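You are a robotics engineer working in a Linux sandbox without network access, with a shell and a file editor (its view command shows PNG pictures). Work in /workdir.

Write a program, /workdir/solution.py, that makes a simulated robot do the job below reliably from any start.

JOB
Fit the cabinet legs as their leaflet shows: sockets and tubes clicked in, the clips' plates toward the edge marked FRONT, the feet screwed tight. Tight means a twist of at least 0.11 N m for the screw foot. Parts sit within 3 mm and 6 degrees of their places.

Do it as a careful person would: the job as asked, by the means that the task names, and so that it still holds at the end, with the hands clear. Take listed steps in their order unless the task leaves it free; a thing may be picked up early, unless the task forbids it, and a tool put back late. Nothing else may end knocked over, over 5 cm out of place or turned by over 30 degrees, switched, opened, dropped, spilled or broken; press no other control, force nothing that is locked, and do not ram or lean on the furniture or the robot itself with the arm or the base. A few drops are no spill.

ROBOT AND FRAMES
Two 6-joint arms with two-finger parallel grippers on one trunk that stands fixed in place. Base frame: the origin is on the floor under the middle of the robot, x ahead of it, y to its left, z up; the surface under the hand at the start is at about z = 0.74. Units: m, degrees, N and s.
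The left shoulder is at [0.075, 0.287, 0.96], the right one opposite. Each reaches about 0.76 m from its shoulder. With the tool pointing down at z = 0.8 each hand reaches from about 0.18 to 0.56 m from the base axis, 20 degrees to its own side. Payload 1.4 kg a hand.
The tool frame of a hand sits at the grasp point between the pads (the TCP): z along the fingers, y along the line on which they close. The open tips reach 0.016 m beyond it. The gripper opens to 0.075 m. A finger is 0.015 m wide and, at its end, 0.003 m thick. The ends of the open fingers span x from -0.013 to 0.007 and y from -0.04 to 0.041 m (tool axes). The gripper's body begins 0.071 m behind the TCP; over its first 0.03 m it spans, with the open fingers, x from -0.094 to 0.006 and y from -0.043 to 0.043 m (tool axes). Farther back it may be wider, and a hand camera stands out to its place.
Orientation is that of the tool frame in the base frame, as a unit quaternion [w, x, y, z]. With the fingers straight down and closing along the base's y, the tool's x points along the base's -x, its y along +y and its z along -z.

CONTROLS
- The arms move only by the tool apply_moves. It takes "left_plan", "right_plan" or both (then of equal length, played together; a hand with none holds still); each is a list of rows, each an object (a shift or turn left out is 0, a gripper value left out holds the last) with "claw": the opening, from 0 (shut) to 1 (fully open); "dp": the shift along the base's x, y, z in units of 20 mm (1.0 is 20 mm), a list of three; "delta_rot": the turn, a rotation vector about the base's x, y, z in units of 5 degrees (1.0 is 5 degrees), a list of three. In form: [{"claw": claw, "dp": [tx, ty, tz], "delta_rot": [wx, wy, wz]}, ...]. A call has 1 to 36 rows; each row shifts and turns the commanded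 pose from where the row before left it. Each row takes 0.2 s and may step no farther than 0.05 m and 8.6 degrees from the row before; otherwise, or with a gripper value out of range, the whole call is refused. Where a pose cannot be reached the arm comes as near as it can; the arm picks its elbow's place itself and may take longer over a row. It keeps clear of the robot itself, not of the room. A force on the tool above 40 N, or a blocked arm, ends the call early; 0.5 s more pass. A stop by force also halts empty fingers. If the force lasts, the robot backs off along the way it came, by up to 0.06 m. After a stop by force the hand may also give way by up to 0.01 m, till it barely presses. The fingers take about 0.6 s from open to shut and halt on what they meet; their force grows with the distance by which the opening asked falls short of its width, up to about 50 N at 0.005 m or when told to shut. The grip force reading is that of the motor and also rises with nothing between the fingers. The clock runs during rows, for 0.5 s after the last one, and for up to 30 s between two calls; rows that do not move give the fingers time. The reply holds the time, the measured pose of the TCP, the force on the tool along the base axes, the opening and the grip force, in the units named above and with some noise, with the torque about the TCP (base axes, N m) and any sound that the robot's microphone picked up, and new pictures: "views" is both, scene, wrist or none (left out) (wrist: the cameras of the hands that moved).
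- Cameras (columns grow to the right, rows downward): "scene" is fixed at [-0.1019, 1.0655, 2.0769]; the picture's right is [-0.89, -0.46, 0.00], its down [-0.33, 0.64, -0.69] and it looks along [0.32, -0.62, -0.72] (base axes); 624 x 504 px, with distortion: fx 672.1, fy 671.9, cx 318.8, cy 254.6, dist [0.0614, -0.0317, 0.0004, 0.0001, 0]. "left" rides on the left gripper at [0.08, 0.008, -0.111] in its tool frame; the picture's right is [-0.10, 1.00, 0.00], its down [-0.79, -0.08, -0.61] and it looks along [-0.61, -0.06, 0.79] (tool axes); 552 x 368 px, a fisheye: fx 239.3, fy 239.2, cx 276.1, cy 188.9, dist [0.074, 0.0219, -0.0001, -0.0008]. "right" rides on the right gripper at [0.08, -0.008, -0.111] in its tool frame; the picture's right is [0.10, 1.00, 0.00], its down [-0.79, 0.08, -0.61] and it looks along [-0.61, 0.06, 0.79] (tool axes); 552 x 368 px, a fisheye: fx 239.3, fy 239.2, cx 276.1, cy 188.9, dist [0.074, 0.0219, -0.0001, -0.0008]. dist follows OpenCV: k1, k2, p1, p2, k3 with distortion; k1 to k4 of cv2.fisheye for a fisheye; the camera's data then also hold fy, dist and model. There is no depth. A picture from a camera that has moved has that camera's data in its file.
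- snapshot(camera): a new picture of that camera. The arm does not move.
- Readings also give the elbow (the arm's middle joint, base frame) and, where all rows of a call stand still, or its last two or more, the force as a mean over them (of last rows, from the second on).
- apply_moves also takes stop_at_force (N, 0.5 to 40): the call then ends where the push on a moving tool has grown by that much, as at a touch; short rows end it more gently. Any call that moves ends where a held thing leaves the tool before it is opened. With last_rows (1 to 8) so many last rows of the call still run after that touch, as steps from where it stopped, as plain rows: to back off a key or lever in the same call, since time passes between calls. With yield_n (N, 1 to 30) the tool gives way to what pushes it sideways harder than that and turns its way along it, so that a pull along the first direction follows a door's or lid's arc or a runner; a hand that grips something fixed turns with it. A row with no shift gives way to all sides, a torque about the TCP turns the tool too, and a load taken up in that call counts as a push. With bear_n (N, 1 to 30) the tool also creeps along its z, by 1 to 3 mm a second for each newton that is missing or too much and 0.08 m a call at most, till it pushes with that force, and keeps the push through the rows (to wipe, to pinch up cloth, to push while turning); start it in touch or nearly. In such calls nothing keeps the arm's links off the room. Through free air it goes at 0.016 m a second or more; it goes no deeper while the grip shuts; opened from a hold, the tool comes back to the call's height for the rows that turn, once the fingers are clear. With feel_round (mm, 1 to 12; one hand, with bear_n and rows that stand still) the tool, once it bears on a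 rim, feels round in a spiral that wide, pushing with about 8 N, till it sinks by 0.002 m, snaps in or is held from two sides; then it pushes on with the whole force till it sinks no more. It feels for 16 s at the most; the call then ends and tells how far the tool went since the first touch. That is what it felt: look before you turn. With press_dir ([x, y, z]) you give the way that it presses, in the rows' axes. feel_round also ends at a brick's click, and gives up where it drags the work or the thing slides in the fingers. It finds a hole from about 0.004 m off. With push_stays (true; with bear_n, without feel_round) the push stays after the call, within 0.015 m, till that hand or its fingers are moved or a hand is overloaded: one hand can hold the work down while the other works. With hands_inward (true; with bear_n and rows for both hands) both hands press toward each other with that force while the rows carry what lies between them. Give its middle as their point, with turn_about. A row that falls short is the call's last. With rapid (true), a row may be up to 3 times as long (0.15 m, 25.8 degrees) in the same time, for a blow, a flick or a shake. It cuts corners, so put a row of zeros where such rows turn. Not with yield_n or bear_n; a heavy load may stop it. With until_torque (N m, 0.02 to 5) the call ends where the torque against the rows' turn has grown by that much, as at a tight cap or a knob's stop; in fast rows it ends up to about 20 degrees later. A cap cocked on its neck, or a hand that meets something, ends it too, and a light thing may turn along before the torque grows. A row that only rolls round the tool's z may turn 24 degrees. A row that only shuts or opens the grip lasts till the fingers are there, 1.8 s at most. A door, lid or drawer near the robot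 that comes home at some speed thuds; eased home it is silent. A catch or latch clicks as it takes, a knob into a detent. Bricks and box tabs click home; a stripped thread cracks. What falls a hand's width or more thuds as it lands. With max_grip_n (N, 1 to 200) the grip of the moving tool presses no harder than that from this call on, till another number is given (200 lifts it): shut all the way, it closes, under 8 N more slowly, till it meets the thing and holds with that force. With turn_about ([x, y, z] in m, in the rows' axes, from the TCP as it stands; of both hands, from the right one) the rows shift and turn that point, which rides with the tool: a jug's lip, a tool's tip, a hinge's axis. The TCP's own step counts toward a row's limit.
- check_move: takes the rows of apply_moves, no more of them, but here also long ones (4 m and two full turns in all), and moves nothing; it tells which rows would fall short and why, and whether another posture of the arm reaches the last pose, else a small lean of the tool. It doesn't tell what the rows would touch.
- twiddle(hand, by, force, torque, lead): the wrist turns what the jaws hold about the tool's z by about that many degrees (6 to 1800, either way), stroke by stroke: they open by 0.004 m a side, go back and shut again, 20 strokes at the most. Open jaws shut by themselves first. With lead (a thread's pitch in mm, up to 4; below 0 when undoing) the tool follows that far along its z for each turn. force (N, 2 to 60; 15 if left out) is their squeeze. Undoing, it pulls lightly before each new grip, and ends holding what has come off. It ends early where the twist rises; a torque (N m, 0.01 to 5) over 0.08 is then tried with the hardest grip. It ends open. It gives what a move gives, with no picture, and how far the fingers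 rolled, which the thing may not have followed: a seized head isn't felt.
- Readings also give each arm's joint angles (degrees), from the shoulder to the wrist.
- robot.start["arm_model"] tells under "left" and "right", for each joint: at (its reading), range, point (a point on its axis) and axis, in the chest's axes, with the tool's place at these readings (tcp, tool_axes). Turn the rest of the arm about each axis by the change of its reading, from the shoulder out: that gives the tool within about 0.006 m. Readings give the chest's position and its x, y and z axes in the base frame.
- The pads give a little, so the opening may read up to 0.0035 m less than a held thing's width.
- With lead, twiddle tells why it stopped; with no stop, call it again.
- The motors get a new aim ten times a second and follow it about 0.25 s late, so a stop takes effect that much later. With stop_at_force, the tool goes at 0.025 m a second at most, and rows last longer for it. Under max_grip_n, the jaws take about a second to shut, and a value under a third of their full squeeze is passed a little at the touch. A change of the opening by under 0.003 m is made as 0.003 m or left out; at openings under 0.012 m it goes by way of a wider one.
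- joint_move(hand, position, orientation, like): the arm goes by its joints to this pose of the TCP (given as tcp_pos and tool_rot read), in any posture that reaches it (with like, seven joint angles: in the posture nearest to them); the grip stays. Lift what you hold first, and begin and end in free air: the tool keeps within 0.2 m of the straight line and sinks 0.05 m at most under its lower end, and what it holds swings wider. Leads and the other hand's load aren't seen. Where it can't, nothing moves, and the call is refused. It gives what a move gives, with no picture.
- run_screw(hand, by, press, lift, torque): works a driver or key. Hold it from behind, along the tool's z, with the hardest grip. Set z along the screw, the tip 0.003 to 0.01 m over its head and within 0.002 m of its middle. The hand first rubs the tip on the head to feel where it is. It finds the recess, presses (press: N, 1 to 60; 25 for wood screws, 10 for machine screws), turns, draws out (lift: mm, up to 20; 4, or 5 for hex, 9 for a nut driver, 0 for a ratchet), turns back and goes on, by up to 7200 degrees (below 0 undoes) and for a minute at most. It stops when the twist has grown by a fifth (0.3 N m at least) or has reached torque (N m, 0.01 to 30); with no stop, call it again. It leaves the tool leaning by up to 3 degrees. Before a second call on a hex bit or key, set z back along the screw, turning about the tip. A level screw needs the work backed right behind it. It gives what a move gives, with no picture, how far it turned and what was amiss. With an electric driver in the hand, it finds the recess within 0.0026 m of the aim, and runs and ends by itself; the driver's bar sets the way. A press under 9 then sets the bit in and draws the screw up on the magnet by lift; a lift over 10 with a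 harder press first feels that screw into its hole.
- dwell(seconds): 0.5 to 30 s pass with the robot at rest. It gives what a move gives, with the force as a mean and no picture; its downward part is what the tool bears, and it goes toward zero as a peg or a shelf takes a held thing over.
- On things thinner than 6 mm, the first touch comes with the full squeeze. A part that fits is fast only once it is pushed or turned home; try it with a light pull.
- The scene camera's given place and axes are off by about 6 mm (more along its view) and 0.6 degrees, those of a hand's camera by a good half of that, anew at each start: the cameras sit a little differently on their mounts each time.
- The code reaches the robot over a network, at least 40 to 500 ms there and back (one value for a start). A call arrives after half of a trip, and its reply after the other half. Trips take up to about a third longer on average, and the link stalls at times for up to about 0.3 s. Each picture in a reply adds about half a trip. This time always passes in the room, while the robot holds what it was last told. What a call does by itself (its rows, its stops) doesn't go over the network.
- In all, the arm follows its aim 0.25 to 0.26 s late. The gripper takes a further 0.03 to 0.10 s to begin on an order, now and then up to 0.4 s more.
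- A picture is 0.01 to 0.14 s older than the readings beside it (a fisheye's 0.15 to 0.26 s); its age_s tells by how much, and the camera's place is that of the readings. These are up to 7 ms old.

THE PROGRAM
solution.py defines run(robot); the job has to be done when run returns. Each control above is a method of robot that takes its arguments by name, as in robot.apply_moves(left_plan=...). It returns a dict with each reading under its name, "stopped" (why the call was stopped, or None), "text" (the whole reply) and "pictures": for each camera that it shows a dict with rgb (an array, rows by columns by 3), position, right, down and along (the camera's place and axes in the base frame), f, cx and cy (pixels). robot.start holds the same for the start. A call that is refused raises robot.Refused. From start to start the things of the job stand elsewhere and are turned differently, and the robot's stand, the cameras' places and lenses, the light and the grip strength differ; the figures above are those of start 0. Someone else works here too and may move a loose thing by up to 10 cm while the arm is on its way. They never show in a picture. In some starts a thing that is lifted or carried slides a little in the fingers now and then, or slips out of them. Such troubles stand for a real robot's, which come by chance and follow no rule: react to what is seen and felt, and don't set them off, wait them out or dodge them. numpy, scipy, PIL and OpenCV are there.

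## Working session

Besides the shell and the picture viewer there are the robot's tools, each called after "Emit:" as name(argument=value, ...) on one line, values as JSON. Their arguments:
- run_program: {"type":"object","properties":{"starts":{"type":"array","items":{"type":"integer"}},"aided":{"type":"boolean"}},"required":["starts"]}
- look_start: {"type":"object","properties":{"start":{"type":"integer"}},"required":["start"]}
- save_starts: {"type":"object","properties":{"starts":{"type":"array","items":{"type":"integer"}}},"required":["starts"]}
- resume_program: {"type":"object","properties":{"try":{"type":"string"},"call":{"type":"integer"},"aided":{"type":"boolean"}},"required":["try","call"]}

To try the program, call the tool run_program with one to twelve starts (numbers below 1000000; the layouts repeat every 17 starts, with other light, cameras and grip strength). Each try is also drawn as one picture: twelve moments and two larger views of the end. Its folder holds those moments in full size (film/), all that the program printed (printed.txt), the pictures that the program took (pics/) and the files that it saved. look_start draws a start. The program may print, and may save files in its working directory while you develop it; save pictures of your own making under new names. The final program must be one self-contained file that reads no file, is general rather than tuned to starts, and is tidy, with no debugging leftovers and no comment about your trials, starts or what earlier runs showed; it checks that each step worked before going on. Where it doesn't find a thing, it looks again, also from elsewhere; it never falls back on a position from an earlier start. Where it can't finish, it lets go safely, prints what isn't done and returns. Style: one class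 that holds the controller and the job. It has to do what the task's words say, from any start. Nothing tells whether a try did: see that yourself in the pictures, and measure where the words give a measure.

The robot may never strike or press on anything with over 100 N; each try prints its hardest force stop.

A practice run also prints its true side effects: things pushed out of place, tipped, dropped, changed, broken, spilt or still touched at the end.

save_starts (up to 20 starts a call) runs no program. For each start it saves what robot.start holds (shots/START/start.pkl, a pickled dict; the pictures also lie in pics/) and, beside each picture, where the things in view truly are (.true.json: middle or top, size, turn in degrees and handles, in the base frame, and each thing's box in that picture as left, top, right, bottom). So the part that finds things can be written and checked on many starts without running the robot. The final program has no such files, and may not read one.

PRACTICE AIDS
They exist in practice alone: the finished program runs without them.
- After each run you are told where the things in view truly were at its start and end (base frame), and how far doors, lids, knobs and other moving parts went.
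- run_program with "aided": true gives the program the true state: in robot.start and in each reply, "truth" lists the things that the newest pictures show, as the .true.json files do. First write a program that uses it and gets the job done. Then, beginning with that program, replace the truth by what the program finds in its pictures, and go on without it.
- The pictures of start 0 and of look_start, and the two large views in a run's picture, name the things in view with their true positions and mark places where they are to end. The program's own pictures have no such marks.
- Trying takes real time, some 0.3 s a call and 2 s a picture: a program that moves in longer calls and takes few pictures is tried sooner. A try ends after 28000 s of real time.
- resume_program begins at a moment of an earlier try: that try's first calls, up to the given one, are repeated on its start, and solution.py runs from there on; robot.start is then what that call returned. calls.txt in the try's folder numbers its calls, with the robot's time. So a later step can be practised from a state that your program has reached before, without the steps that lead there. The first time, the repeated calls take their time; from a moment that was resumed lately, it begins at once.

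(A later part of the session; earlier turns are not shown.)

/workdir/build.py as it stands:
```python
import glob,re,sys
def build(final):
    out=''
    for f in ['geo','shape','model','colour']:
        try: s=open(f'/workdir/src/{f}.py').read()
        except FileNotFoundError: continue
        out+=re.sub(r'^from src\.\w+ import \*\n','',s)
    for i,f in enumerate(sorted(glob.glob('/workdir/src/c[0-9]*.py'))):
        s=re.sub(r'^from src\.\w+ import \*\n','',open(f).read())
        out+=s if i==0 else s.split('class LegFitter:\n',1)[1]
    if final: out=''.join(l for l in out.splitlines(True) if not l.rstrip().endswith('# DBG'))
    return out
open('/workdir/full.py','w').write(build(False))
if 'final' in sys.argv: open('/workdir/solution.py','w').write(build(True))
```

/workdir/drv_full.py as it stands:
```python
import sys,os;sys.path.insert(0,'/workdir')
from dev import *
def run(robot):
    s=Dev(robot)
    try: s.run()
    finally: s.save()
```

```bash
cd /workdir && cat src/c4_plan.py; cat src/model.py
```

```text
from src.colour import *


class LegFitter:

    # ------------------------------------------------------------ planning grasps

    def seat(self, kind, leg):
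        """A part's place in the panel's frame."""
        return shift(*LEGS[leg], PARTS[kind].seat)

    def screened(self, hand, tools):
        """Whether the robot's stand comes between the hand's camera and its work at these poses."""
        work, eye = tools[..., None, :3, 3], apply(tools, self.mount(hand)[None, :3, 3]) + RISE * UP
        along = np.linspace(0.3, 1, 10)
        return (distance(ROBOT_STAND, work + along[:, None] * (eye - work)) < 0.045 - 0.035 * along).any(-1)

    def obscured(self, hand, tools, things):
        """The same for the things on the table."""
        work, eye = tools[:, None, :3, 3], apply(tools, self.mount(hand)[None, :3, 3])
        return (self.room(work + np.linspace(0.5, 0.95, 5)[:, None] * (eye - work), things) < 0.012).any(1)

    def strain(self, hand, tools, gap, things, rise=RISE):
        """How awkward it is to work at each pose and to rise from it; inf where that cannot be done.
        Plans keep a margin that a hand may use up once it has its part, and shun poses that have failed."""
        cost, margin, gap = np.full(len(tools), np.inf), 0.3 if self.held[hand] else 1.0, np.resize(gap, len(tools))
        reach = np.minimum(self.reach(hand, tools), self.reach(hand, shift(z=rise) @ tools))
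        able = np.flatnonzero((reach > margin * 3 * DEG) & (tools[:, 2, 2] < -0.4))
        if len(able):
            able = able[self.clearance(hand, tools[able], gap[able], things) > margin * 0.0015]
        if len(able):
            room = self.clearance(hand, shift(z=0.007) @ tools[able], gap[able], things)
            cost[able] = ((np.maximum(0.012 - room, 0) / 0.005) ** 2
                          + (np.maximum(12 * DEG - reach[able], 0) / 0.1) ** 2
                          + 1 + tools[able, 2, 2] + 4 * self.screened(hand, tools[able])
                          + 2 * self.obscured(hand, tools[able], things))
        for pose in self.mishaps[hand]:
            cost += 1.5 * np.exp(-(((tools - pose)[:, :3] * [2, 2, 2, 25]) ** 2).sum((1, 2)))
        return cost

    def fitting_strain(self, hand, kind, leg, grasps, things, leans=None):
        """The same for fitting a part in each grasp."""
        part, tools = PARTS[kind], self.panel @ self.seat(kind, leg) @ grasps
        lean, (least, best, most) = np.arctan2(-tools[:, 2, 0], -tools[:, 2, 2]), np.multiply(leans or part.leans, DEG)
        cost, able = np.full(len(tools), np.inf), (lean > least) & (lean < most)
        cost[able] = self.strain(hand, tools[able], part.width + SLACK, things, part.entry + 0.022)
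        arm = link_frames(hand, np.nan_to_num(backward(hand, tools)))[3][:, :3, 3] - tools[:, :3, 3]
        slant = 1 - unit(arm)[:, 2]
        return cost + ((lean - best) / (22 * DEG)) ** 2 + 4 * slant + 150 * slant ** 2 * (kind != "foot")

    def family_strains(self, kind, strain):
        """For each hand and family of grasps, the least of what strain(hand, grasps) gives."""
        grasps = GRASPS[kind]
        least = np.full((2, grasps.families.max() + 1), np.inf)
        for row, hand in zip(least, HANDS):
            np.minimum.at(row, grasps.families, strain(hand, grasps.tools) + grasps.costs)
        return least

    def stations(self, kind, count):
        """Free places where a part could be put down, for the other hand or for a new grasp."""
        places = self.random.uniform([0.22, self.middle() - 0.4, TABLE], [0.56, self.middle() + 0.35, TABLE], (600, 3))
        places[::2] = apply(self.panel, self.random.uniform([-0.075, -0.08, 0], [0.075, 0.08, 0], (300, 3)))
        ring = apply(turn(z=np.arange(8) * np.pi / 4), [[0.04, 0, 0.018], [0.02, 0, 0.018], [0.055, 0, 0.018]])
        room = self.room(places[:, None] + ring.reshape(-1, 3), self.things()).min(1)
        places = places[(room > 0.012) & (self.on_table(places) > 0.07)][:count]
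        fallen = any(thing.pose[2, 2] < 0.95 for thing in self.loose if thing.kind == kind)
        rests = SETTINGS[kind] if fallen else SETTINGS[kind][:1]
        return np.array([frame(place) @ turn(z=self.random.uniform(-np.pi, np.pi)) @ rests[i % 3 and i % len(rests)]
                         for i, place in enumerate(places)]).reshape(-1, 4, 4)

    def plan(self, kind, leg, count):
        """Chooses the part, hand and grasp that lead best to a leg's seat, by way of stations if need be."""
        grasps, families, gap = GRASPS[kind].tools, GRASPS[kind].families, GRASPS[kind].widths + SLACK
        stations, things, best = self.stations(kind, count), self.things(), None
        handling = np.array([self.family_strains(kind, lambda hand, g: self.strain(hand, pose @ g, gap, things))
                             for pose in stations]).reshape(-1, 2, families.max() + 1)
        for thing in [thing for thing in self.loose if thing.kind == kind]:
            others = self.things(but=thing)
            fitting = self.family_strains(kind, lambda hand, g: self.fitting_strain(hand, kind, leg, g, others))
            holding = fitting
            for _ in range(4):
                onward = (handling + holding).min((1, 2)) + np.where(stations[:, 2, 2] > 0.95, 2.0, 4.0)
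                holding = np.minimum(fitting, (handling + onward[:, None, None]).min(0, initial=np.inf))
            for hand, later in zip(HANDS, holding):
                cost = self.strain(hand, thing.pose @ grasps, gap, others) + later[families]
                if cost.min() < (best.cost if best else np.inf):
                    best = SimpleNamespace(cost=cost.min(), thing=thing, hand=hand, grasp=grasps[cost.argmin()],
                                           width=GRASPS[kind].widths[cost.argmin()], stations=stations, onward=onward)
        return best

    def picking_strain(self, thing, pose):
        """How awkward the best grasp of a loose part would be if it lay in this pose."""
        grasps, others = GRASPS[thing.kind], self.things(but=thing)
        return min(self.strain(hand, pose @ grasps.tools, grasps.widths + SLACK, others).min() for hand in HANDS)

    def plan_nudge(self, thing):
        """A hand and the two ends of a stroke of its shut fingers that pushes a part to a roomier place, or None.
        A part that has fallen over is pushed higher up, so that it may tip again."""
        points, others, best = apply(thing.pose, SURFACES[thing.kind]), self.things(but=thing), (np.inf, None)
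        middle, bottom = points.mean(0), points[:, 2].min()
        middle[2] = bottom + (0.008 if thing.pose[2, 2] > 0.5 else 0.55 * np.ptp(points[:, 2]))
        points[:, 2] = np.maximum(points[:, 2], bottom + 0.008)
        least = min(self.room(points, others).min() - 0.001, 0.002)
        for angle, length in itertools.product(np.arange(24) * 15 * DEG, (0.015, 0.03, 0.05, 0.08)):
            way = rotation(angle * UP)[:, 0]
            swept = points + length * np.linspace(0.3, 1, 4)[:, None, None] * way
            if self.room(swept, others).min() < least or self.on_table(middle + length * way) < 0.04:
                continue
            inward = length * way[0] * np.sign(0.4 - middle[0])
            after = min(self.picking_strain(thing, shift(*length * way) @ thing.pose), 15 if inward > 0 else np.inf)
            after += self.random.random() - 60 * inward
            play = self.random.uniform(0.005, 0.02, (300, 1))
            starts = (frame(middle - way * (((middle - points) @ way).max() + play))
                      @ turn(*self.random.normal(0, 0.4, (2, 300))) @ turn(z=self.random.uniform(-3, 3, 300))
                      @ FINGERS_DOWN @ shift(z=-FINGER[0, 0]))
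            ends = frame(way * (play + length)) @ starts
            for hand in HANDS if after < best[0] else ():
                cost = after + self.strain(hand, starts, 0, self.things()) + self.strain(hand, ends, 0, others)
                if cost.min() < best[0]:
                    best = cost.min(), (hand, starts[cost.argmin()], ends[cost.argmin()])
        return best[1]

    def alike(self, kind):
        """The turns after which a part looks the same."""
        return turn(z=np.arange(PARTS[kind].symmetry) * 2 * np.pi / PARTS[kind].symmetry)

    def best_fitting(self, hand, leg):
        """The cost of fitting the held part as it is held, and the turn about its axis that is best for it."""
        load = self.held[hand]
        turns = self.alike(load.kind)
        cost = self.fitting_strain(hand, load.kind, leg, turns @ inverse(load.grasp), self.things())
        return cost.min(), turns[cost.argmin()]

    def best_stations(self, hand, stations, onwards):
        """Costs and poses for putting the held part down, the best first."""
        load = self.held[hand]
        turns, choices = self.alike(load.kind), []
        for pose, onward in zip(stations, np.minimum(onwards, 50)):
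            cost = self.strain(hand, pose @ turns @ inverse(load.grasp), self.width[hand] + SLACK, self.things())
            if np.isfinite(cost.min()):
                choices.append((cost.min() + onward, pose @ turns[cost.argmin()]))
        return sorted(choices, key=lambda choice: choice[0])

    def longest_stroke(self, leg):
        """The hand that can turn a foot farthest in one go, and the grasps that it passes through, clockwise."""
        part, best = PARTS["foot"], (0, None, None)
        others = [thing for thing in self.things() if thing.kind != "foot" or not self.at_leg(thing, leg)]
        for hand, lean in itertools.product(HANDS, np.arange(-10, 51, 10) * DEG):
            grasps = tool_pose(part.height * UP, -STROKE_STEP * np.arange(90), lean) @ shift(-0.001, 0, -part.beyond)
            strain = self.strain(hand, self.panel @ self.seat("foot", leg) @ grasps, part.width + SLACK, others, 0.05)
            for limit in (1.0, 2.5, 10.0):
                runs, _ = ndimage.label(strain < limit)
                run = np.flatnonzero(runs == 1 + np.bincount(runs, minlength=2)[1:].argmax())[:30]
                worth = (len(run) - 3) * np.cos(lean) ** 2 / limit
                if worth > best[0]:
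                    best = worth, hand, grasps[run]
        return best[1:]

    def at_leg(self, thing, leg):
        return np.linalg.norm(apply(inverse(self.panel), thing.pose[:3, 3])[:2] - LEGS[leg]) < 0.01
from src.shape import *


def distance(solids, points):
    """How far points are from the solids; negative inside. Bores count as filled."""
    nearest = np.full(points.shape[:-1], np.inf)
    for solid in solids:
        if solid[0] == "box":
            gap = np.maximum(solid[1] - points, points - solid[2])
        else:
            _, x, y, radius, _, low, high = solid
            gap = np.stack([np.hypot(points[..., 0] - x, points[..., 1] - y) - radius,
                            np.maximum(low - points[..., 2], points[..., 2] - high)], -1)
        nearest = np.minimum(nearest, np.linalg.norm(np.maximum(gap, 0), axis=-1) + np.minimum(gap.max(-1), 0))
    return nearest


def surface(solids):
    """Points spread over the outside of the solids."""
    points = []
    for solid in solids:
        if solid[0] == "box":
            points += itertools.product(*zip(solid[1], solid[2]))
            continue
        _, x, y, radius, _, low, high = solid
        for a in np.linspace(0, 2 * np.pi, 4 if radius < 0.005 else 12, endpoint=False):
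            points += [(x + radius * np.cos(a), y + radius * np.sin(a), z)
                       for z in np.linspace(low, high, 2 + int((high - low) / 0.03))]
    return np.array(points)


# ---------------------------------------------------------------- the kit and the gripper (mm)

TABLE = 0.74
PANEL_TOP = TABLE + 0.018
LEGS = np.array([[-0.125, -0.072], [0.125, -0.072], [-0.125, 0.072], [0.125, 0.072]])  # the front pair first
LEG_NAMES = ("first front", "second front", "first back", "second back")
PEGS = np.array([[-0.014, -0.014], [-0.014, 0.014], [0.014, -0.014], [0.014, 0.014]])
HOLES = np.c_[(LEGS[:, None] + PEGS).reshape(-1, 2), np.zeros(16)]
LABEL = np.array(list(itertools.product((-0.05, -0.045, 0.045, 0.05), (-0.107, -0.099, -0.091), [0])))

SOLIDS = {
    "socket": [cylinder(29, 9, 13), cylinder(18.85, 13, 37.6)]
    + [cylinder(4.4, 0, 9, x=x, y=y) for x, y in 1000 * PEGS],
    "tube": [cylinder(13.8, 0, 23), cylinder(15.85, 23, 84.3)],
    "clip": [cylinder(20.9, 0, 15.7, 16.6), box((-5.7, 5.7), (-32.3, -20), (0, 15.7)),
             box((-20.7, 20.7), (-35.8, -32.3), (0, 21.7))],
    "foot": [cylinder(9, 0, 25), cylinder(23.85, 25, 36.8)],
    "panel": [box((-170.2, 170.2), (-118.3, 118.3), (-17, 0))],
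    "block": [box((-60, 60), (-60, 60), (0, 26.5))]}
RINGS = {"socket": [(0.0142, 0.0376 * UP)], "tube": [(0.0105, 0.0843 * UP)], "foot": [(0.0188, 0.0378 * UP)],
         "panel": [(0.0047, hole) for hole in HOLES]}
COLOURS = ("grey", "orange", "wood", "white", "green")
COLOUR = {"socket": "grey", "tube": "grey", "foot": "grey", "clip": "orange", "block": "wood", "panel": "white"}
SURFACES = {kind: surface(solids) for kind, solids in SOLIDS.items()}
CORES = {kind: np.vstack([points, (points + points.mean(0)) / 2]) for kind, points in SURFACES.items()}
INSIDES = {kind: 0.8 * points + 0.2 * points.mean(0) for kind, points in CORES.items()}


def resting(kind, x=0.0, y=0.0, lift=0.0):
    """The pose of a thing turned by so many degrees, lying on a level surface with its middle over the origin."""
    pose = turn(x * DEG, y * DEG)
    points = apply(pose, SURFACES[kind])
    return shift(*-points.mean(0)[:2], lift - points[:, 2].min()) @ pose


# The ways each thing can lie, the proper one first, and in how many headings to look for it.
RESTS = {"block": [(resting("block"), 25)],
         "socket": [(resting("socket"), 1), (resting("socket", 112), 24), (resting("socket", 180), 1)],
         "tube": [(resting("tube"), 1), (resting("tube", 90), 24)],
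         "foot": [(resting("foot"), 1), (resting("foot", 59), 12), (resting("foot", 90), 12),
                  (resting("foot", 180), 1), (resting("foot", lift=0.007), 1)],
         "clip": [(resting("clip"), 24), (resting("clip", 174), 24), (resting("clip", 90), 12),
                  (resting("clip", y=90), 12), (resting("clip", y=-90), 12)]}
# The ways a part may be put down for a new grasp, the proper one first; a tilted socket rights itself.
SETTINGS = {"socket": [resting("socket"), resting("socket", 112), resting("socket", 25), resting("socket", 18, 18)],
            "tube": [resting("tube"), resting("tube", 90)],
            "foot": [resting("foot"), resting("foot", 59), resting("foot", 90), resting("foot", 105)],
            "clip": [rest for rest, _ in RESTS["clip"][:3]]}
ORDER = ("socket", "tube", "clip", "foot")
CLICKING = ("socket", "tube")
COUNTS = {"socket": 4, "tube": 4, "foot": 4, "clip": 2, "block": 1}

# Sections of a finger: place along it, its two edges and its thickness.
FINGER = np.array([[16, -2, 7, 3], [0, -13, 7, 6], [-20, -30, 7, 11], [-40, -56, 7, 18],
                   [-55, -85, 7, 25], [-71, -90, 7, 25]]) / 1000
ROBOT_STAND = [box((-100, 163), (-435, 435), (813, 851))] + [
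    cylinder(56, 851, 990, x=60, y=y) for y in (-300, 300)]


def gripper_spheres():
    """Spheres that fill out the shut gripper, in the tool frame: middle, radius and the way it moves on opening."""
    spheres = []
    for z in np.array([16, 8, 0, -10, -20, -30, -40, -47, -55, -71]) / 1000:
        low, high, thick = (np.interp(-z, -FINGER[:, 0], FINGER[:, k]) for k in (1, 2, 3))
        section = [(x, y, 0) for x in (low, high) for y in (0, thick)]
        section += [(x, thick / 2, thick / 2) for x in np.linspace(
            low + thick / 2, high - thick / 2, int((high - low) / max(thick, 0.008)) + 1)]
        spheres += [(x, side * y, z, radius, side) for x, y, radius in section for side in (-1, 1)]
    spheres += [(x, y, -0.088, 0.019, 0) for x in np.linspace(-0.08, -0.008, 4) for y in np.linspace(-0.034, 0.034, 4)]
    spheres += [(-0.044, 0, z, 0.038, 0) for z in (-0.125, -0.166)]
    spheres += [(x, 0, -0.135, 0.014, 0) for x in (0, 0.03, 0.055)] + [(0.085, 0, -0.122, 0.024, 0)]
    return np.array(spheres)


GRIPPER = gripper_spheres()


def hand_spheres(tools, gaps):
    """The middles of these spheres at the tool's poses and openings, and their radii."""
    spread = np.multiply.outer(np.minimum(gaps, OPEN) / 2, np.outer(GRIPPER[:, 4], [0, 1, 0]))
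    return apply(tools, GRIPPER[:, :3] + spread), GRIPPER[:, 3]


def hand_mask(lens, mount, gap):
    """Where a hand's camera sees its own gripper, or nothing."""
    rows, columns = np.mgrid[:lens["size"][0], :lens["size"][1]]
    mask = (np.hypot(columns - lens["cx"], rows - lens["cy"]) > 1.15 * lens["f"]).astype(np.uint8)
    mask[:2] = mask[-2:] = 1
    hulls = [list(itertools.product((-0.094, 0.006), (-0.05, 0, 0.05), (-0.066, -0.13)))]
    for side, i in itertools.product((-1, 1), range(len(FINGER) - 1)):
        hulls.append([(x, side * (gap / 2 + y), z) for z, low, high, thick in FINGER[i:i + 2]
                      for x in (low, high) for y in (0, thick)])
    for hull in hulls:
        corners = project(lens, apply(inverse(mount), hull)).round().astype(np.int32)
        cv2.fillConvexPoly(mask, cv2.convexHull(corners), 1)
    return cv2.dilate(mask, np.ones((7, 7), np.uint8)).astype(np.float32)


def tool_pose(place, yaw=0.0, lean=0.0):
    """The tool at a place; with a lean the fingers point away from the camera's side."""
    return frame(place) @ turn(z=yaw) @ turn(y=-np.asarray(lean)) @ FINGERS_DOWN


# ---------------------------------------------------------------- the table as a grid

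CELL = 0.005
MAP_CORNER = np.array([0.1, -0.8, TABLE + CELL / 2])
SPACE = (MAP_CORNER + CELL * np.moveaxis(np.mgrid[:150, :280, :22], 0, -1)).astype(np.float32)
MAP = SPACE[:, :, 0].astype(float)


# ---------------------------------------------------------------- handling

HOME = 0.0012  # a part that is no higher over its seat is home
UPRIGHT = (-22, 10, 52)  # the least, the best and the greatest lean of the tool for a push, in degrees

# How each part is held and fitted: the width between the pads, the height of their touch on the part and how far
# beyond the TCP it lies, the grip; its turns that look the same; the height of its seat over the panel; how far
# over the seat it first meets its place, and how far over it it may be let go; the tool's leans in fitting it.
PARTS = {
    "socket": SimpleNamespace(width=0.0377, height=0.030, beyond=0.007, grip=50, symmetry=4, seat=-0.009,
                              entry=0.009, stays=0.007, leans=(18, 35, 52)),
    "tube": SimpleNamespace(width=0.0317, height=0.068, beyond=0.005, grip=50, symmetry=24, seat=0.005,
                            entry=0.0235, stays=0.018, leans=UPRIGHT),
    "clip": SimpleNamespace(width=0.0418, height=0.011, beyond=0.0105, grip=50, symmetry=1, seat=0.0286,
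                            entry=0.0607, stays=0.044, leans=(-22, 10, 42)),
    "foot": SimpleNamespace(width=0.0477, height=0.031, beyond=0.009, grip=30, symmetry=24, seat=0.0702,
                            entry=0.019, stays=0.017, leans=(-22, 5, 52))}
# Other holds, for a part that has fallen awkwardly: width, height and place as above, the least lean, and the cost.
SPARE_HOLDS = {"socket": [(0.058, 0.011, 0.005, 110, 5)], "tube": [(0.0317, 0.042, 0.005, 40, 5)],
               "foot": [(0.0477, 0.030, 0.0135, 90, 5)]}
OPEN = 0.075
SLACK = 0.018  # the fingers open by so much more than a part's width
RISE = 0.035  # the hand comes and goes so high over its work
PEG_CIRCLE = 0.02  # the radius on which a socket's pegs stand
PUSHES = (6, 12, 18, 24, 29, 34)  # the steps in which a push grows, in newtons
PITCH = 0.003
THREAD = 0.012  # a foot that is set into its tube stands so far over its seat
STROKE_STEP = 8 * DEG
TIME_LIMIT = 6000  # no new step is begun after so many seconds
STIFFNESS = np.array([300, 300, 160, 11, 11, 8])  # of the joints, N m per radian
DRAG = np.array([0.05, 0.23, 0.13, 0.44, 0.51, 0.55]) * DEG  # how far friction holds each joint behind its aim

# How a part may have slid along its axis and swung between the pads.
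SLIPS = [turn(y=swing * DEG) @ shift(z=slide / 1000) for slide in (0, -5, 5, -10, -15) for swing in (0, -9, 9, -18, 18)]

# The stages in which a clip's ring is hooked over the rim of a tube: its tilt, how far outside the tube and how far
# under the rim the low side of its bore is led, and its twist.
BORE = 0.0166
HOOKING = np.array([shift(0.01585 + outside, 0, -under) @ turn(y=tilt * DEG) @ shift(x=-BORE) @ turn(z=twisted * DEG)
                    for tilt, outside, under, twisted in (
                        (17, 0.004, -0.003, -12), (17, 0.004, 0.0045, -12), (17, -0.004, 0.0045, 12),
                        (8, -0.004, 0.006, -12), (0, -0.003, 0.008, 12), (0, 0, 0.01, 0))])


def grasps_of(kind):
    """Poses of the tool in a part's frame, the widths between the pads, what each grasp costs, and a number that
    grasps share if the part's symmetry makes them alike."""
    part = PARTS[kind]
    holds = np.array([(part.width, part.height, part.beyond, 0, 0)] + SPARE_HOLDS.get(kind, []))
    hold, around, lean = np.mgrid[:len(holds), :24, -15:16].reshape(3, -1)
    width, height, beyond, least_lean, cost = holds[hold].T
    tools = tool_pose(height[:, None] * UP, around * 15 * DEG, lean * 10 * DEG) @ shift(-0.001, 0, -beyond)
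    able = np.abs(lean * 10) >= least_lean
    for slack, least in ((0.004, 0.0015), (SLACK, 0.004)):
        points, radii = hand_spheres(tools, width + slack)
        able &= (distance(SOLIDS[kind], points) - radii).min(1) > least
    families = np.unique((around % (24 // part.symmetry) + 24 * (lean + 31 * hold))[able], return_inverse=True)[1]
    return SimpleNamespace(tools=tools[able], widths=width[able], costs=cost[able], families=families)


GRASPS = {kind: grasps_of(kind) for kind in PARTS}
```

```bash
cd /workdir && python3 build.py final && python3 lint.py | grep -v "unused local"; rm -rf src_048 && cp -r src src_048 && cp drv_full.py solution.py
```

```text
unused globals {'grasps_of', 'surface', '_'}
unused methods set() stored never read set() self undefined set()
long []
words []
```

Emit:
run_program(starts=[90,91,92,93,94,95,96], aided=true)

```text
start 90: the program ran to its end; ended at 2199 s after 920 calls; force stops 0; side effects: none; picture: runs/048_start90/film.png
truly, at the start (base frame, m): cabinet floor panel middle [0.364, -0.15, 0.749], turned -90.0 degrees; plinth clip middle [0.213, 0.158, 0.751], turned -88.0 degrees; plinth clip middle [0.221, 0.079, 0.751], turned -73.0 degrees; leg socket middle [0.585, 0.153, 0.759], turned -133.0 degrees; leg tube middle [0.412, 0.074, 0.756], turned 53.0 degrees; screw foot middle [0.305, -0.55, 0.759], turned -92.0 degrees; leg socket middle [0.507, -0.532, 0.759], turned -51.0 degrees; leg tube middle [0.399, 0.183, 0.756], turned -113.0 degrees; screw foot middle [0.234, -0.477, 0.759], turned 97.0 degrees; leg socket middle [0.488, 0.067, 0.759], turned -87.0 degrees; leg tube middle [0.321, 0.096, 0.756], turned -131.0 degrees; screw foot middle [0.243, -0.362, 0.759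], turned -5.0 degrees; leg socket middle [0.563, -0.437, 0.759], turned 89.0 degrees; leg tube middle [0.328, 0.17, 0.782], turned -91.0 degrees; screw foot middle [0.399, -0.567, 0.759], turned -38.0 degrees; thick pine block middle [0.345, -0.43, 0.753], turned -90.0 degrees
truly, at the end (base frame, m): cabinet floor panel middle [0.364, -0.15, 0.749], turned -90.0 degrees; plinth clip middle [0.285, -0.026, 0.797], turned -89.0 degrees; plinth clip middle [0.287, -0.276, 0.797], turned -90.0 degrees; leg socket middle [0.292, -0.026, 0.767], turned 90.0 degrees; leg tube middle [0.292, -0.026, 0.805], turned 136.0 degrees; screw foot middle [0.436, -0.024, 0.847], turned 47.0 degrees; leg socket middle [0.436, -0.025, 0.767], turned 90.0 degrees; leg tube middle [0.436, -0.025, 0.805], turned 121.0 degrees; screw foot middle [0.294, -0.276, 0.846], turned -124.0 degrees; leg socket middle [0.294, -0.276, 0.767], turned -180.0 degrees; leg tube middle [0.294, -0.276, 0.805], turned 91.0 degrees; screw foot middle [0.438, -0.275, 0.846], turned -1.0 degrees; leg socket middle [0.438, -0.275, 0.767], turned -180.0 degrees; leg tube middle [0.438, -0.275, 0.805], turned -88.0 degrees; screw foot middle [0.292, -0.026, 0.846], turned 11.0 degrees; thick pine block middle [0.345, -0.43, 0.753], turned -90.0 degrees
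All four legs are fitted and tight.

start 91: the program ran to its end; ended at 1921 s after 934 calls; force stops 0; side effects: none; picture: runs/048_start91/film.png
truly, at the start (base frame, m): cabinet floor panel middle [0.394, -0.055, 0.749], turned -82.0 degrees; plinth clip middle [0.22, 0.289, 0.751], turned -25.0 degrees; plinth clip middle [0.254, 0.189, 0.751], turned -100.0 degrees; leg socket middle [0.597, 0.26, 0.759], turned -98.0 degrees; leg tube middle [0.399, 0.163, 0.782], turned -88.0 degrees; screw foot middle [0.209, -0.43, 0.759], turned -47.0 degrees; leg socket middle [0.577, -0.428, 0.759], turned 143.0 degrees; leg tube middle [0.411, 0.31, 0.782], turned -78.0 degrees; screw foot middle [0.355, -0.441, 0.757], turned -82.0 degrees; leg socket middle [0.502, 0.202, 0.759], turned -89.0 degrees; leg tube middle [0.396, 0.23, 0.782], turned -104.0 degrees; screw foot middle [0.228, -0.328, 0.759], turned -123.0 degrees; leg socket middle [0.456, -0.285, 0.759], turned 90.0 degrees; leg tube middle [0.307, 0.255, 0.756], turned 168.0 degrees; screw foot middle [0.378, -0.317, 0.766], turned -83.0 degrees; thick pine block middle [0.343, -0.362, 0.753], turned -83.0 degrees
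truly, at the end (base frame, m): cabinet floor panel middle [0.394, -0.055, 0.749], turned -82.0 degrees; plinth clip middle [0.3, 0.058, 0.797], turned -82.0 degrees; plinth clip middle [0.334, -0.19, 0.798], turned -83.0 degrees; leg socket middle [0.45, 0.079, 0.767], turned -82.0 degrees; leg tube middle [0.483, -0.169, 0.805], turned 176.0 degrees; screw foot middle [0.45, 0.079, 0.847], turned -85.0 degrees; leg socket middle [0.484, -0.169, 0.767], turned 98.0 degrees; leg tube middle [0.45, 0.079, 0.805], turned -25.0 degrees; screw foot middle [0.307, 0.059, 0.846], turned 132.0 degrees; leg socket middle [0.307, 0.059, 0.767], turned 98.0 degrees; leg tube middle [0.341, -0.189, 0.805], turned -35.0 degrees; screw foot middle [0.483, -0.169, 0.847], turned -145.0 degrees; leg socket middle [0.341, -0.188, 0.767], turned -172.0 degrees; leg tube middle [0.307, 0.059, 0.805], turned -144.0 degrees; screw foot middle [0.342, -0.189, 0.847], turned -120.0 degrees; green lever breaker middle [0.325, -0.54, 0.778], turned -93.0 degrees
All four legs are fitted and tight.

start 92: the program ran to its end; ended at 2051 s after 991 calls; force stops 0; side effects: none; picture: runs/048_start92/film.png
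truly, at the start (base frame, m): cabinet floor panel middle [0.445, -0.097, 0.749], turned -90.0 degrees; plinth clip middle [0.282, 0.23, 0.751], turned -65.0 degrees; plinth clip middle [0.322, 0.114, 0.751], turned -88.0 degrees; leg socket middle [0.637, 0.222, 0.759], turned -115.0 degrees; leg tube middle [0.467, 0.113, 0.782], turned -72.0 degrees; screw foot middle [0.452, -0.51, 0.759], turned -117.0 degrees; leg socket middle [0.538, -0.445, 0.759], turned -154.0 degrees; leg tube middle [0.432, 0.241, 0.756], turned 32.0 degrees; screw foot middle [0.433, -0.429, 0.757], turned 169.0 degrees; leg socket middle [0.537, 0.137, 0.759], turned -93.0 degrees; leg tube middle [0.413, 0.142, 0.782], turned -84.0 degrees; screw foot middle [0.292, -0.487, 0.759], turned -34.0 degrees; leg socket middle [0.543, -0.324, 0.759], turned -77.0 degrees; leg tube middle [0.372, 0.223, 0.782], turned -95.0 degrees; screw foot middle [0.281, -0.319, 0.759], turned 97.0 degrees; thick pine block middle [0.39, -0.354, 0.753], turned -82.0 degrees
truly, at the end (base frame, m): cabinet floor panel middle [0.442, -0.096, 0.749], turned -90.0 degrees; plinth clip middle [0.364, 0.029, 0.797], turned -90.0 degrees; plinth clip middle [0.363, -0.221, 0.797], turned -90.0 degrees; leg socket middle [0.515, 0.029, 0.767], turned -90.0 degrees; leg tube middle [0.515, -0.221, 0.805], turned 151.0 degrees; screw foot middle [0.515, 0.029, 0.847], turned -58.0 degrees; leg socket middle [0.371, 0.029, 0.767], turned 0.0 degrees; leg tube middle [0.371, -0.221, 0.805], turned 105.0 degrees; screw foot middle [0.371, -0.22, 0.847], turned -49.0 degrees; leg socket middle [0.371, -0.221, 0.767], turned 0.0 degrees; leg tube middle [0.515, 0.029, 0.805], turned -24.0 degrees; screw foot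 middle [0.371, 0.029, 0.847], turned -51.0 degrees; leg socket middle [0.515, -0.221, 0.767], turned 180.0 degrees; leg tube middle [0.371, 0.029, 0.805], turned 160.0 degrees; screw foot middle [0.515, -0.221, 0.847], turned 52.0 degrees; green lever breaker middle [0.375, -0.59, 0.778], turned -93.0 degrees
All four legs are fitted and tight.

start 93: the program ran to its end; ended at 179 s after 57 calls; force stops 0; side effects: none; picture: runs/048_start93/film.png
truly, at the start (base frame, m): cabinet floor panel middle [0.364, -0.15, 0.749], turned -90.0 degrees; plinth clip middle [0.231, 0.191, 0.751], turned -26.0 degrees; plinth clip middle [0.219, 0.082, 0.751], turned 86.0 degrees; leg socket middle [0.59, 0.181, 0.759], turned -108.0 degrees; leg tube middle [0.4, 0.059, 0.782], turned -54.0 degrees; screw foot middle [0.474, -0.52, 0.759], turned -97.0 degrees; leg socket middle [0.611, -0.453, 0.759], turned 121.0 degrees; leg tube middle [0.407, 0.13, 0.782], turned -82.0 degrees; screw foot middle [0.206, -0.53, 0.759], turned 26.0 degrees; leg socket middle [0.477, 0.112, 0.759], turned -70.0 degrees; leg tube middle [0.29, 0.058, 0.782], turned -84.0 degrees; screw foot middle [0.202, -0.245, 0.759], turned 19.0 degrees; leg socket middle [0.532, -0.36, 0.759], turned -86.0 degrees; leg tube middle [0.31, 0.165, 0.782], turned -65.0 degrees; screw foot middle [0.288, -0.558, 0.759], turned 59.0 degrees; green lever breaker middle [0.325, -0.64, 0.778], turned -93.0 degrees
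truly, at the end (base frame, m): cabinet floor panel middle [0.364, -0.15, 0.749], turned -90.0 degrees; plinth clip middle [0.231, 0.191, 0.751], turned -26.0 degrees; plinth clip middle [0.219, 0.082, 0.751], turned 86.0 degrees; leg socket middle [0.59, 0.181, 0.759], turned -108.0 degrees; leg tube middle [0.4, 0.059, 0.782], turned -54.0 degrees; screw foot middle [0.474, -0.52, 0.759], turned -97.0 degrees; leg socket middle [0.611, -0.453, 0.759], turned 121.0 degrees; leg tube middle [0.407, 0.13, 0.782], turned -82.0 degrees; screw foot middle [0.206, -0.53, 0.759], turned 26.0 degrees; leg socket middle [0.477, 0.112, 0.759], turned -70.0 degrees; leg tube middle [0.29, 0.058, 0.782], turned -84.0 degrees; screw foot middle [0.202, -0.245, 0.759], turned 19.0 degrees; leg socket middle [0.532, -0.36, 0.759], turned -86.0 degrees; leg tube middle [0.31, 0.165, 0.782], turned -65.0 degrees; screw foot middle [0.288, -0.558, 0.759], turned 59.0 degrees; thick pine block middle [0.345, -0.43, 0.753], turned -90.0 degrees
The panel or its front edge was not found.
Not done: socket of the first front leg, socket of the second front leg, socket of the first back leg, socket of the second back leg, tube of the first front leg, tube of the second front leg, tube of the first back leg, tube of the second back leg, clip of the first front leg, clip of the second front leg, foot of the first front leg, foot of the second front leg, foot of the first back leg, foot of the second back leg

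start 94: the program ran to its end; ended at 2212 s after 1100 calls; force stops 0; side effects: none; picture: runs/048_start94/film.png
truly, at the start (base frame, m): cabinet floor panel middle [0.473, -0.165, 0.749], turned -94.0 degrees; plinth clip middle [0.336, 0.201, 0.751], turned -78.0 degrees; plinth clip middle [0.322, 0.075, 0.751], turned -144.0 degrees; leg socket middle [0.625, 0.167, 0.759], turned 164.0 degrees; leg tube middle [0.526, 0.089, 0.782], turned -83.0 degrees; screw foot middle [0.429, -0.559, 0.759], turned -146.0 degrees; leg socket middle [0.668, -0.471, 0.759], turned -167.0 degrees; leg tube middle [0.502, 0.19, 0.782], turned -120.0 degrees; screw foot middle [0.338, -0.539, 0.759], turned 95.0 degrees; leg socket middle [0.637, 0.08, 0.759], turned -168.0 degrees; leg tube middle [0.426, 0.078, 0.782], turned -93.0 degrees; screw foot middle [0.292, -0.311, 0.759], turned 42.0 degrees; leg socket middle [0.57, -0.486, 0.759], turned 110.0 degrees; leg tube middle [0.44, 0.18, 0.782], turned -104.0 degrees; screw foot middle [0.311, -0.4, 0.759], turned 28.0 degrees; thick pine block middle [0.445, -0.43, 0.753], turned -90.0 degrees
truly, at the end (base frame, m): cabinet floor panel middle [0.472, -0.164, 0.749], turned -95.0 degrees; plinth clip middle [0.404, -0.033, 0.797], turned -95.0 degrees; plinth clip middle [0.383, -0.282, 0.797], turned -95.0 degrees; leg socket middle [0.534, -0.295, 0.767], turned -95.0 degrees; leg tube middle [0.39, -0.283, 0.805], turned -83.0 degrees; screw foot middle [0.554, -0.046, 0.847], turned -118.0 degrees; leg socket middle [0.39, -0.283, 0.767], turned -95.0 degrees; leg tube middle [0.411, -0.033, 0.805], turned -48.0 degrees; screw foot middle [0.411, -0.033, 0.847], turned 124.0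 degrees; leg socket middle [0.411, -0.034, 0.767], turned 175.0 degrees; leg tube middle [0.555, -0.046, 0.805], turned -155.0 degrees; screw foot middle [0.39, -0.283, 0.846], turned -49.0 degrees; leg socket middle [0.555, -0.046, 0.767], turned 175.0 degrees; leg tube middle [0.534, -0.295, 0.805], turned -46.0 degrees; screw foot middle [0.534, -0.295, 0.846], turned 177.0 degrees; thick pine block middle [0.445, -0.43, 0.753], turned -90.0 degrees
All four legs are fitted and tight.

start 95: the program ran to its end; ended at 1892 s after 974 calls; force stops 0; side effects: none; picture: runs/048_start95/film.png
truly, at the start (base frame, m): cabinet floor panel middle [0.414, -0.2, 0.749], turned -90.0 degrees; plinth clip middle [0.278, 0.147, 0.751], turned -68.0 degrees; plinth clip middle [0.29, 0.017, 0.751], turned -81.0 degrees; leg socket middle [0.54, 0.121, 0.759], turned -76.0 degrees; leg tube middle [0.456, 0.012, 0.782], turned -60.0 degrees; screw foot middle [0.616, -0.476, 0.759], turned 6.0 degrees; leg socket middle [0.532, -0.585, 0.759], turned -74.0 degrees; leg tube middle [0.437, 0.108, 0.782], turned -122.0 degrees; screw foot middle [0.441, -0.62, 0.759], turned -89.0 degrees; leg socket middle [0.556, 0.025, 0.759], turned -16.0 degrees; leg tube middle [0.362, 0.019, 0.782], turned -92.0 degrees; screw foot middle [0.279, -0.492, 0.759], turned 66.0 degrees; leg socket middle [0.516, -0.464, 0.759], turned -161.0 degrees; leg tube middle [0.375, 0.107, 0.782], turned -96.0 degrees; screw foot middle [0.247, -0.312, 0.759], turned -96.0 degrees; green lever breaker middle [0.375, -0.69, 0.778], turned -93.0 degrees
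truly, at the end (base frame, m): cabinet floor panel middle [0.411, -0.2, 0.749], turned -90.0 degrees; plinth clip middle [0.333, -0.325, 0.798], turned -90.0 degrees; plinth clip middle [0.333, -0.075, 0.797], turned -90.0 degrees; leg socket middle [0.341, -0.325, 0.767], turned 0.0 degrees; leg tube middle [0.484, -0.325, 0.805], turned -33.0 degrees; screw foot middle [0.341, -0.325, 0.847], turned 79.0 degrees; leg socket middle [0.485, -0.325, 0.767], turned -180.0 degrees; leg tube middle [0.341, -0.325, 0.805], turned 174.0 degrees; screw foot middle [0.484, -0.075, 0.846], turned -61.0 degrees; leg socket middle [0.34, -0.075, 0.767], turned -90.0 degrees; leg tube middle [0.484, -0.075, 0.805], turned -49.0 degrees; screw foot middle [0.484, -0.325, 0.847], turned 18.0 degrees; leg socket middle [0.484, -0.075, 0.767], turned 90.0 degrees; leg tube middle [0.34, -0.075, 0.805], turned 156.0 degrees; screw foot middle [0.34, -0.075, 0.846], turned -99.0 degrees; thick pine block middle [0.395, -0.48, 0.753], turned -90.0 degrees
All four legs are fitted and tight.

start 96: the program ran to its end; ended at 2406 s after 1085 calls; force stops 0; side effects: none; picture: runs/048_start96/film.png
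truly, at the start (base frame, m): cabinet floor panel middle [0.425, -0.06, 0.749], turned 90.0 degrees; plinth clip middle [0.339, 0.258, 0.751], turned -74.0 degrees; plinth clip middle [0.317, 0.19, 0.751], turned -96.0 degrees; leg socket middle [0.693, 0.268, 0.759], turned -139.0 degrees; leg tube middle [0.52, 0.144, 0.782], turned -95.0 degrees; screw foot middle [0.397, -0.362, 0.766], turned -97.0 degrees; leg socket middle [0.612, -0.403, 0.759], turned -25.0 degrees; leg tube middle [0.495, 0.278, 0.756], turned 103.0 degrees; screw foot middle [0.342, -0.468, 0.759], turned -96.0 degrees; leg socket middle [0.57, 0.231, 0.759], turned -77.0 degrees; leg tube middle [0.42, 0.203, 0.756], turned -122.0 degrees; screw foot middle [0.467, -0.481, 0.759], turned -85.0 degrees; leg socket middle [0.57, -0.311, 0.759], turned -87.0 degrees; leg tube middle [0.431, 0.314, 0.782], turned -100.0 degrees; screw foot middle [0.321, -0.32, 0.759], turned 133.0 degrees; thick pine block middle [0.442, -0.328, 0.753], turned -97.0 degrees
truly, at the end (base frame, m): cabinet floor panel middle [0.422, -0.059, 0.749], turned 90.0 degrees; plinth clip middle [0.502, 0.066, 0.797], turned 90.0 degrees; plinth clip middle [0.5, -0.184, 0.797], turned 90.0 degrees; leg socket middle [0.349, -0.184, 0.767], turned 90.0 degrees; leg tube middle [0.493, -0.185, 0.805], turned 157.0 degrees; screw foot middle [0.35, -0.184, 0.847], turned -115.0 degrees; leg socket middle [0.35, 0.066, 0.767], turned -90.0 degrees; leg tube middle [0.349, -0.184, 0.805], turned -150.0 degrees; screw foot middle [0.35, 0.066, 0.847], turned -99.0 degrees; leg socket middle [0.494, 0.066, 0.767], turned -90.0 degrees; leg tube middle [0.35, 0.066, 0.805], turned 124.0 degrees; screw foot middle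 [0.492, -0.185, 0.847], turned -103.0 degrees; leg socket middle [0.493, -0.184, 0.767], turned 0.0 degrees; leg tube middle [0.494, 0.066, 0.805], turned -103.0 degrees; screw foot middle [0.494, 0.066, 0.846], turned 146.0 degrees; green lever breaker middle [0.425, -0.54, 0.778], turned -93.0 degrees
All four legs are fitted and tight.
```

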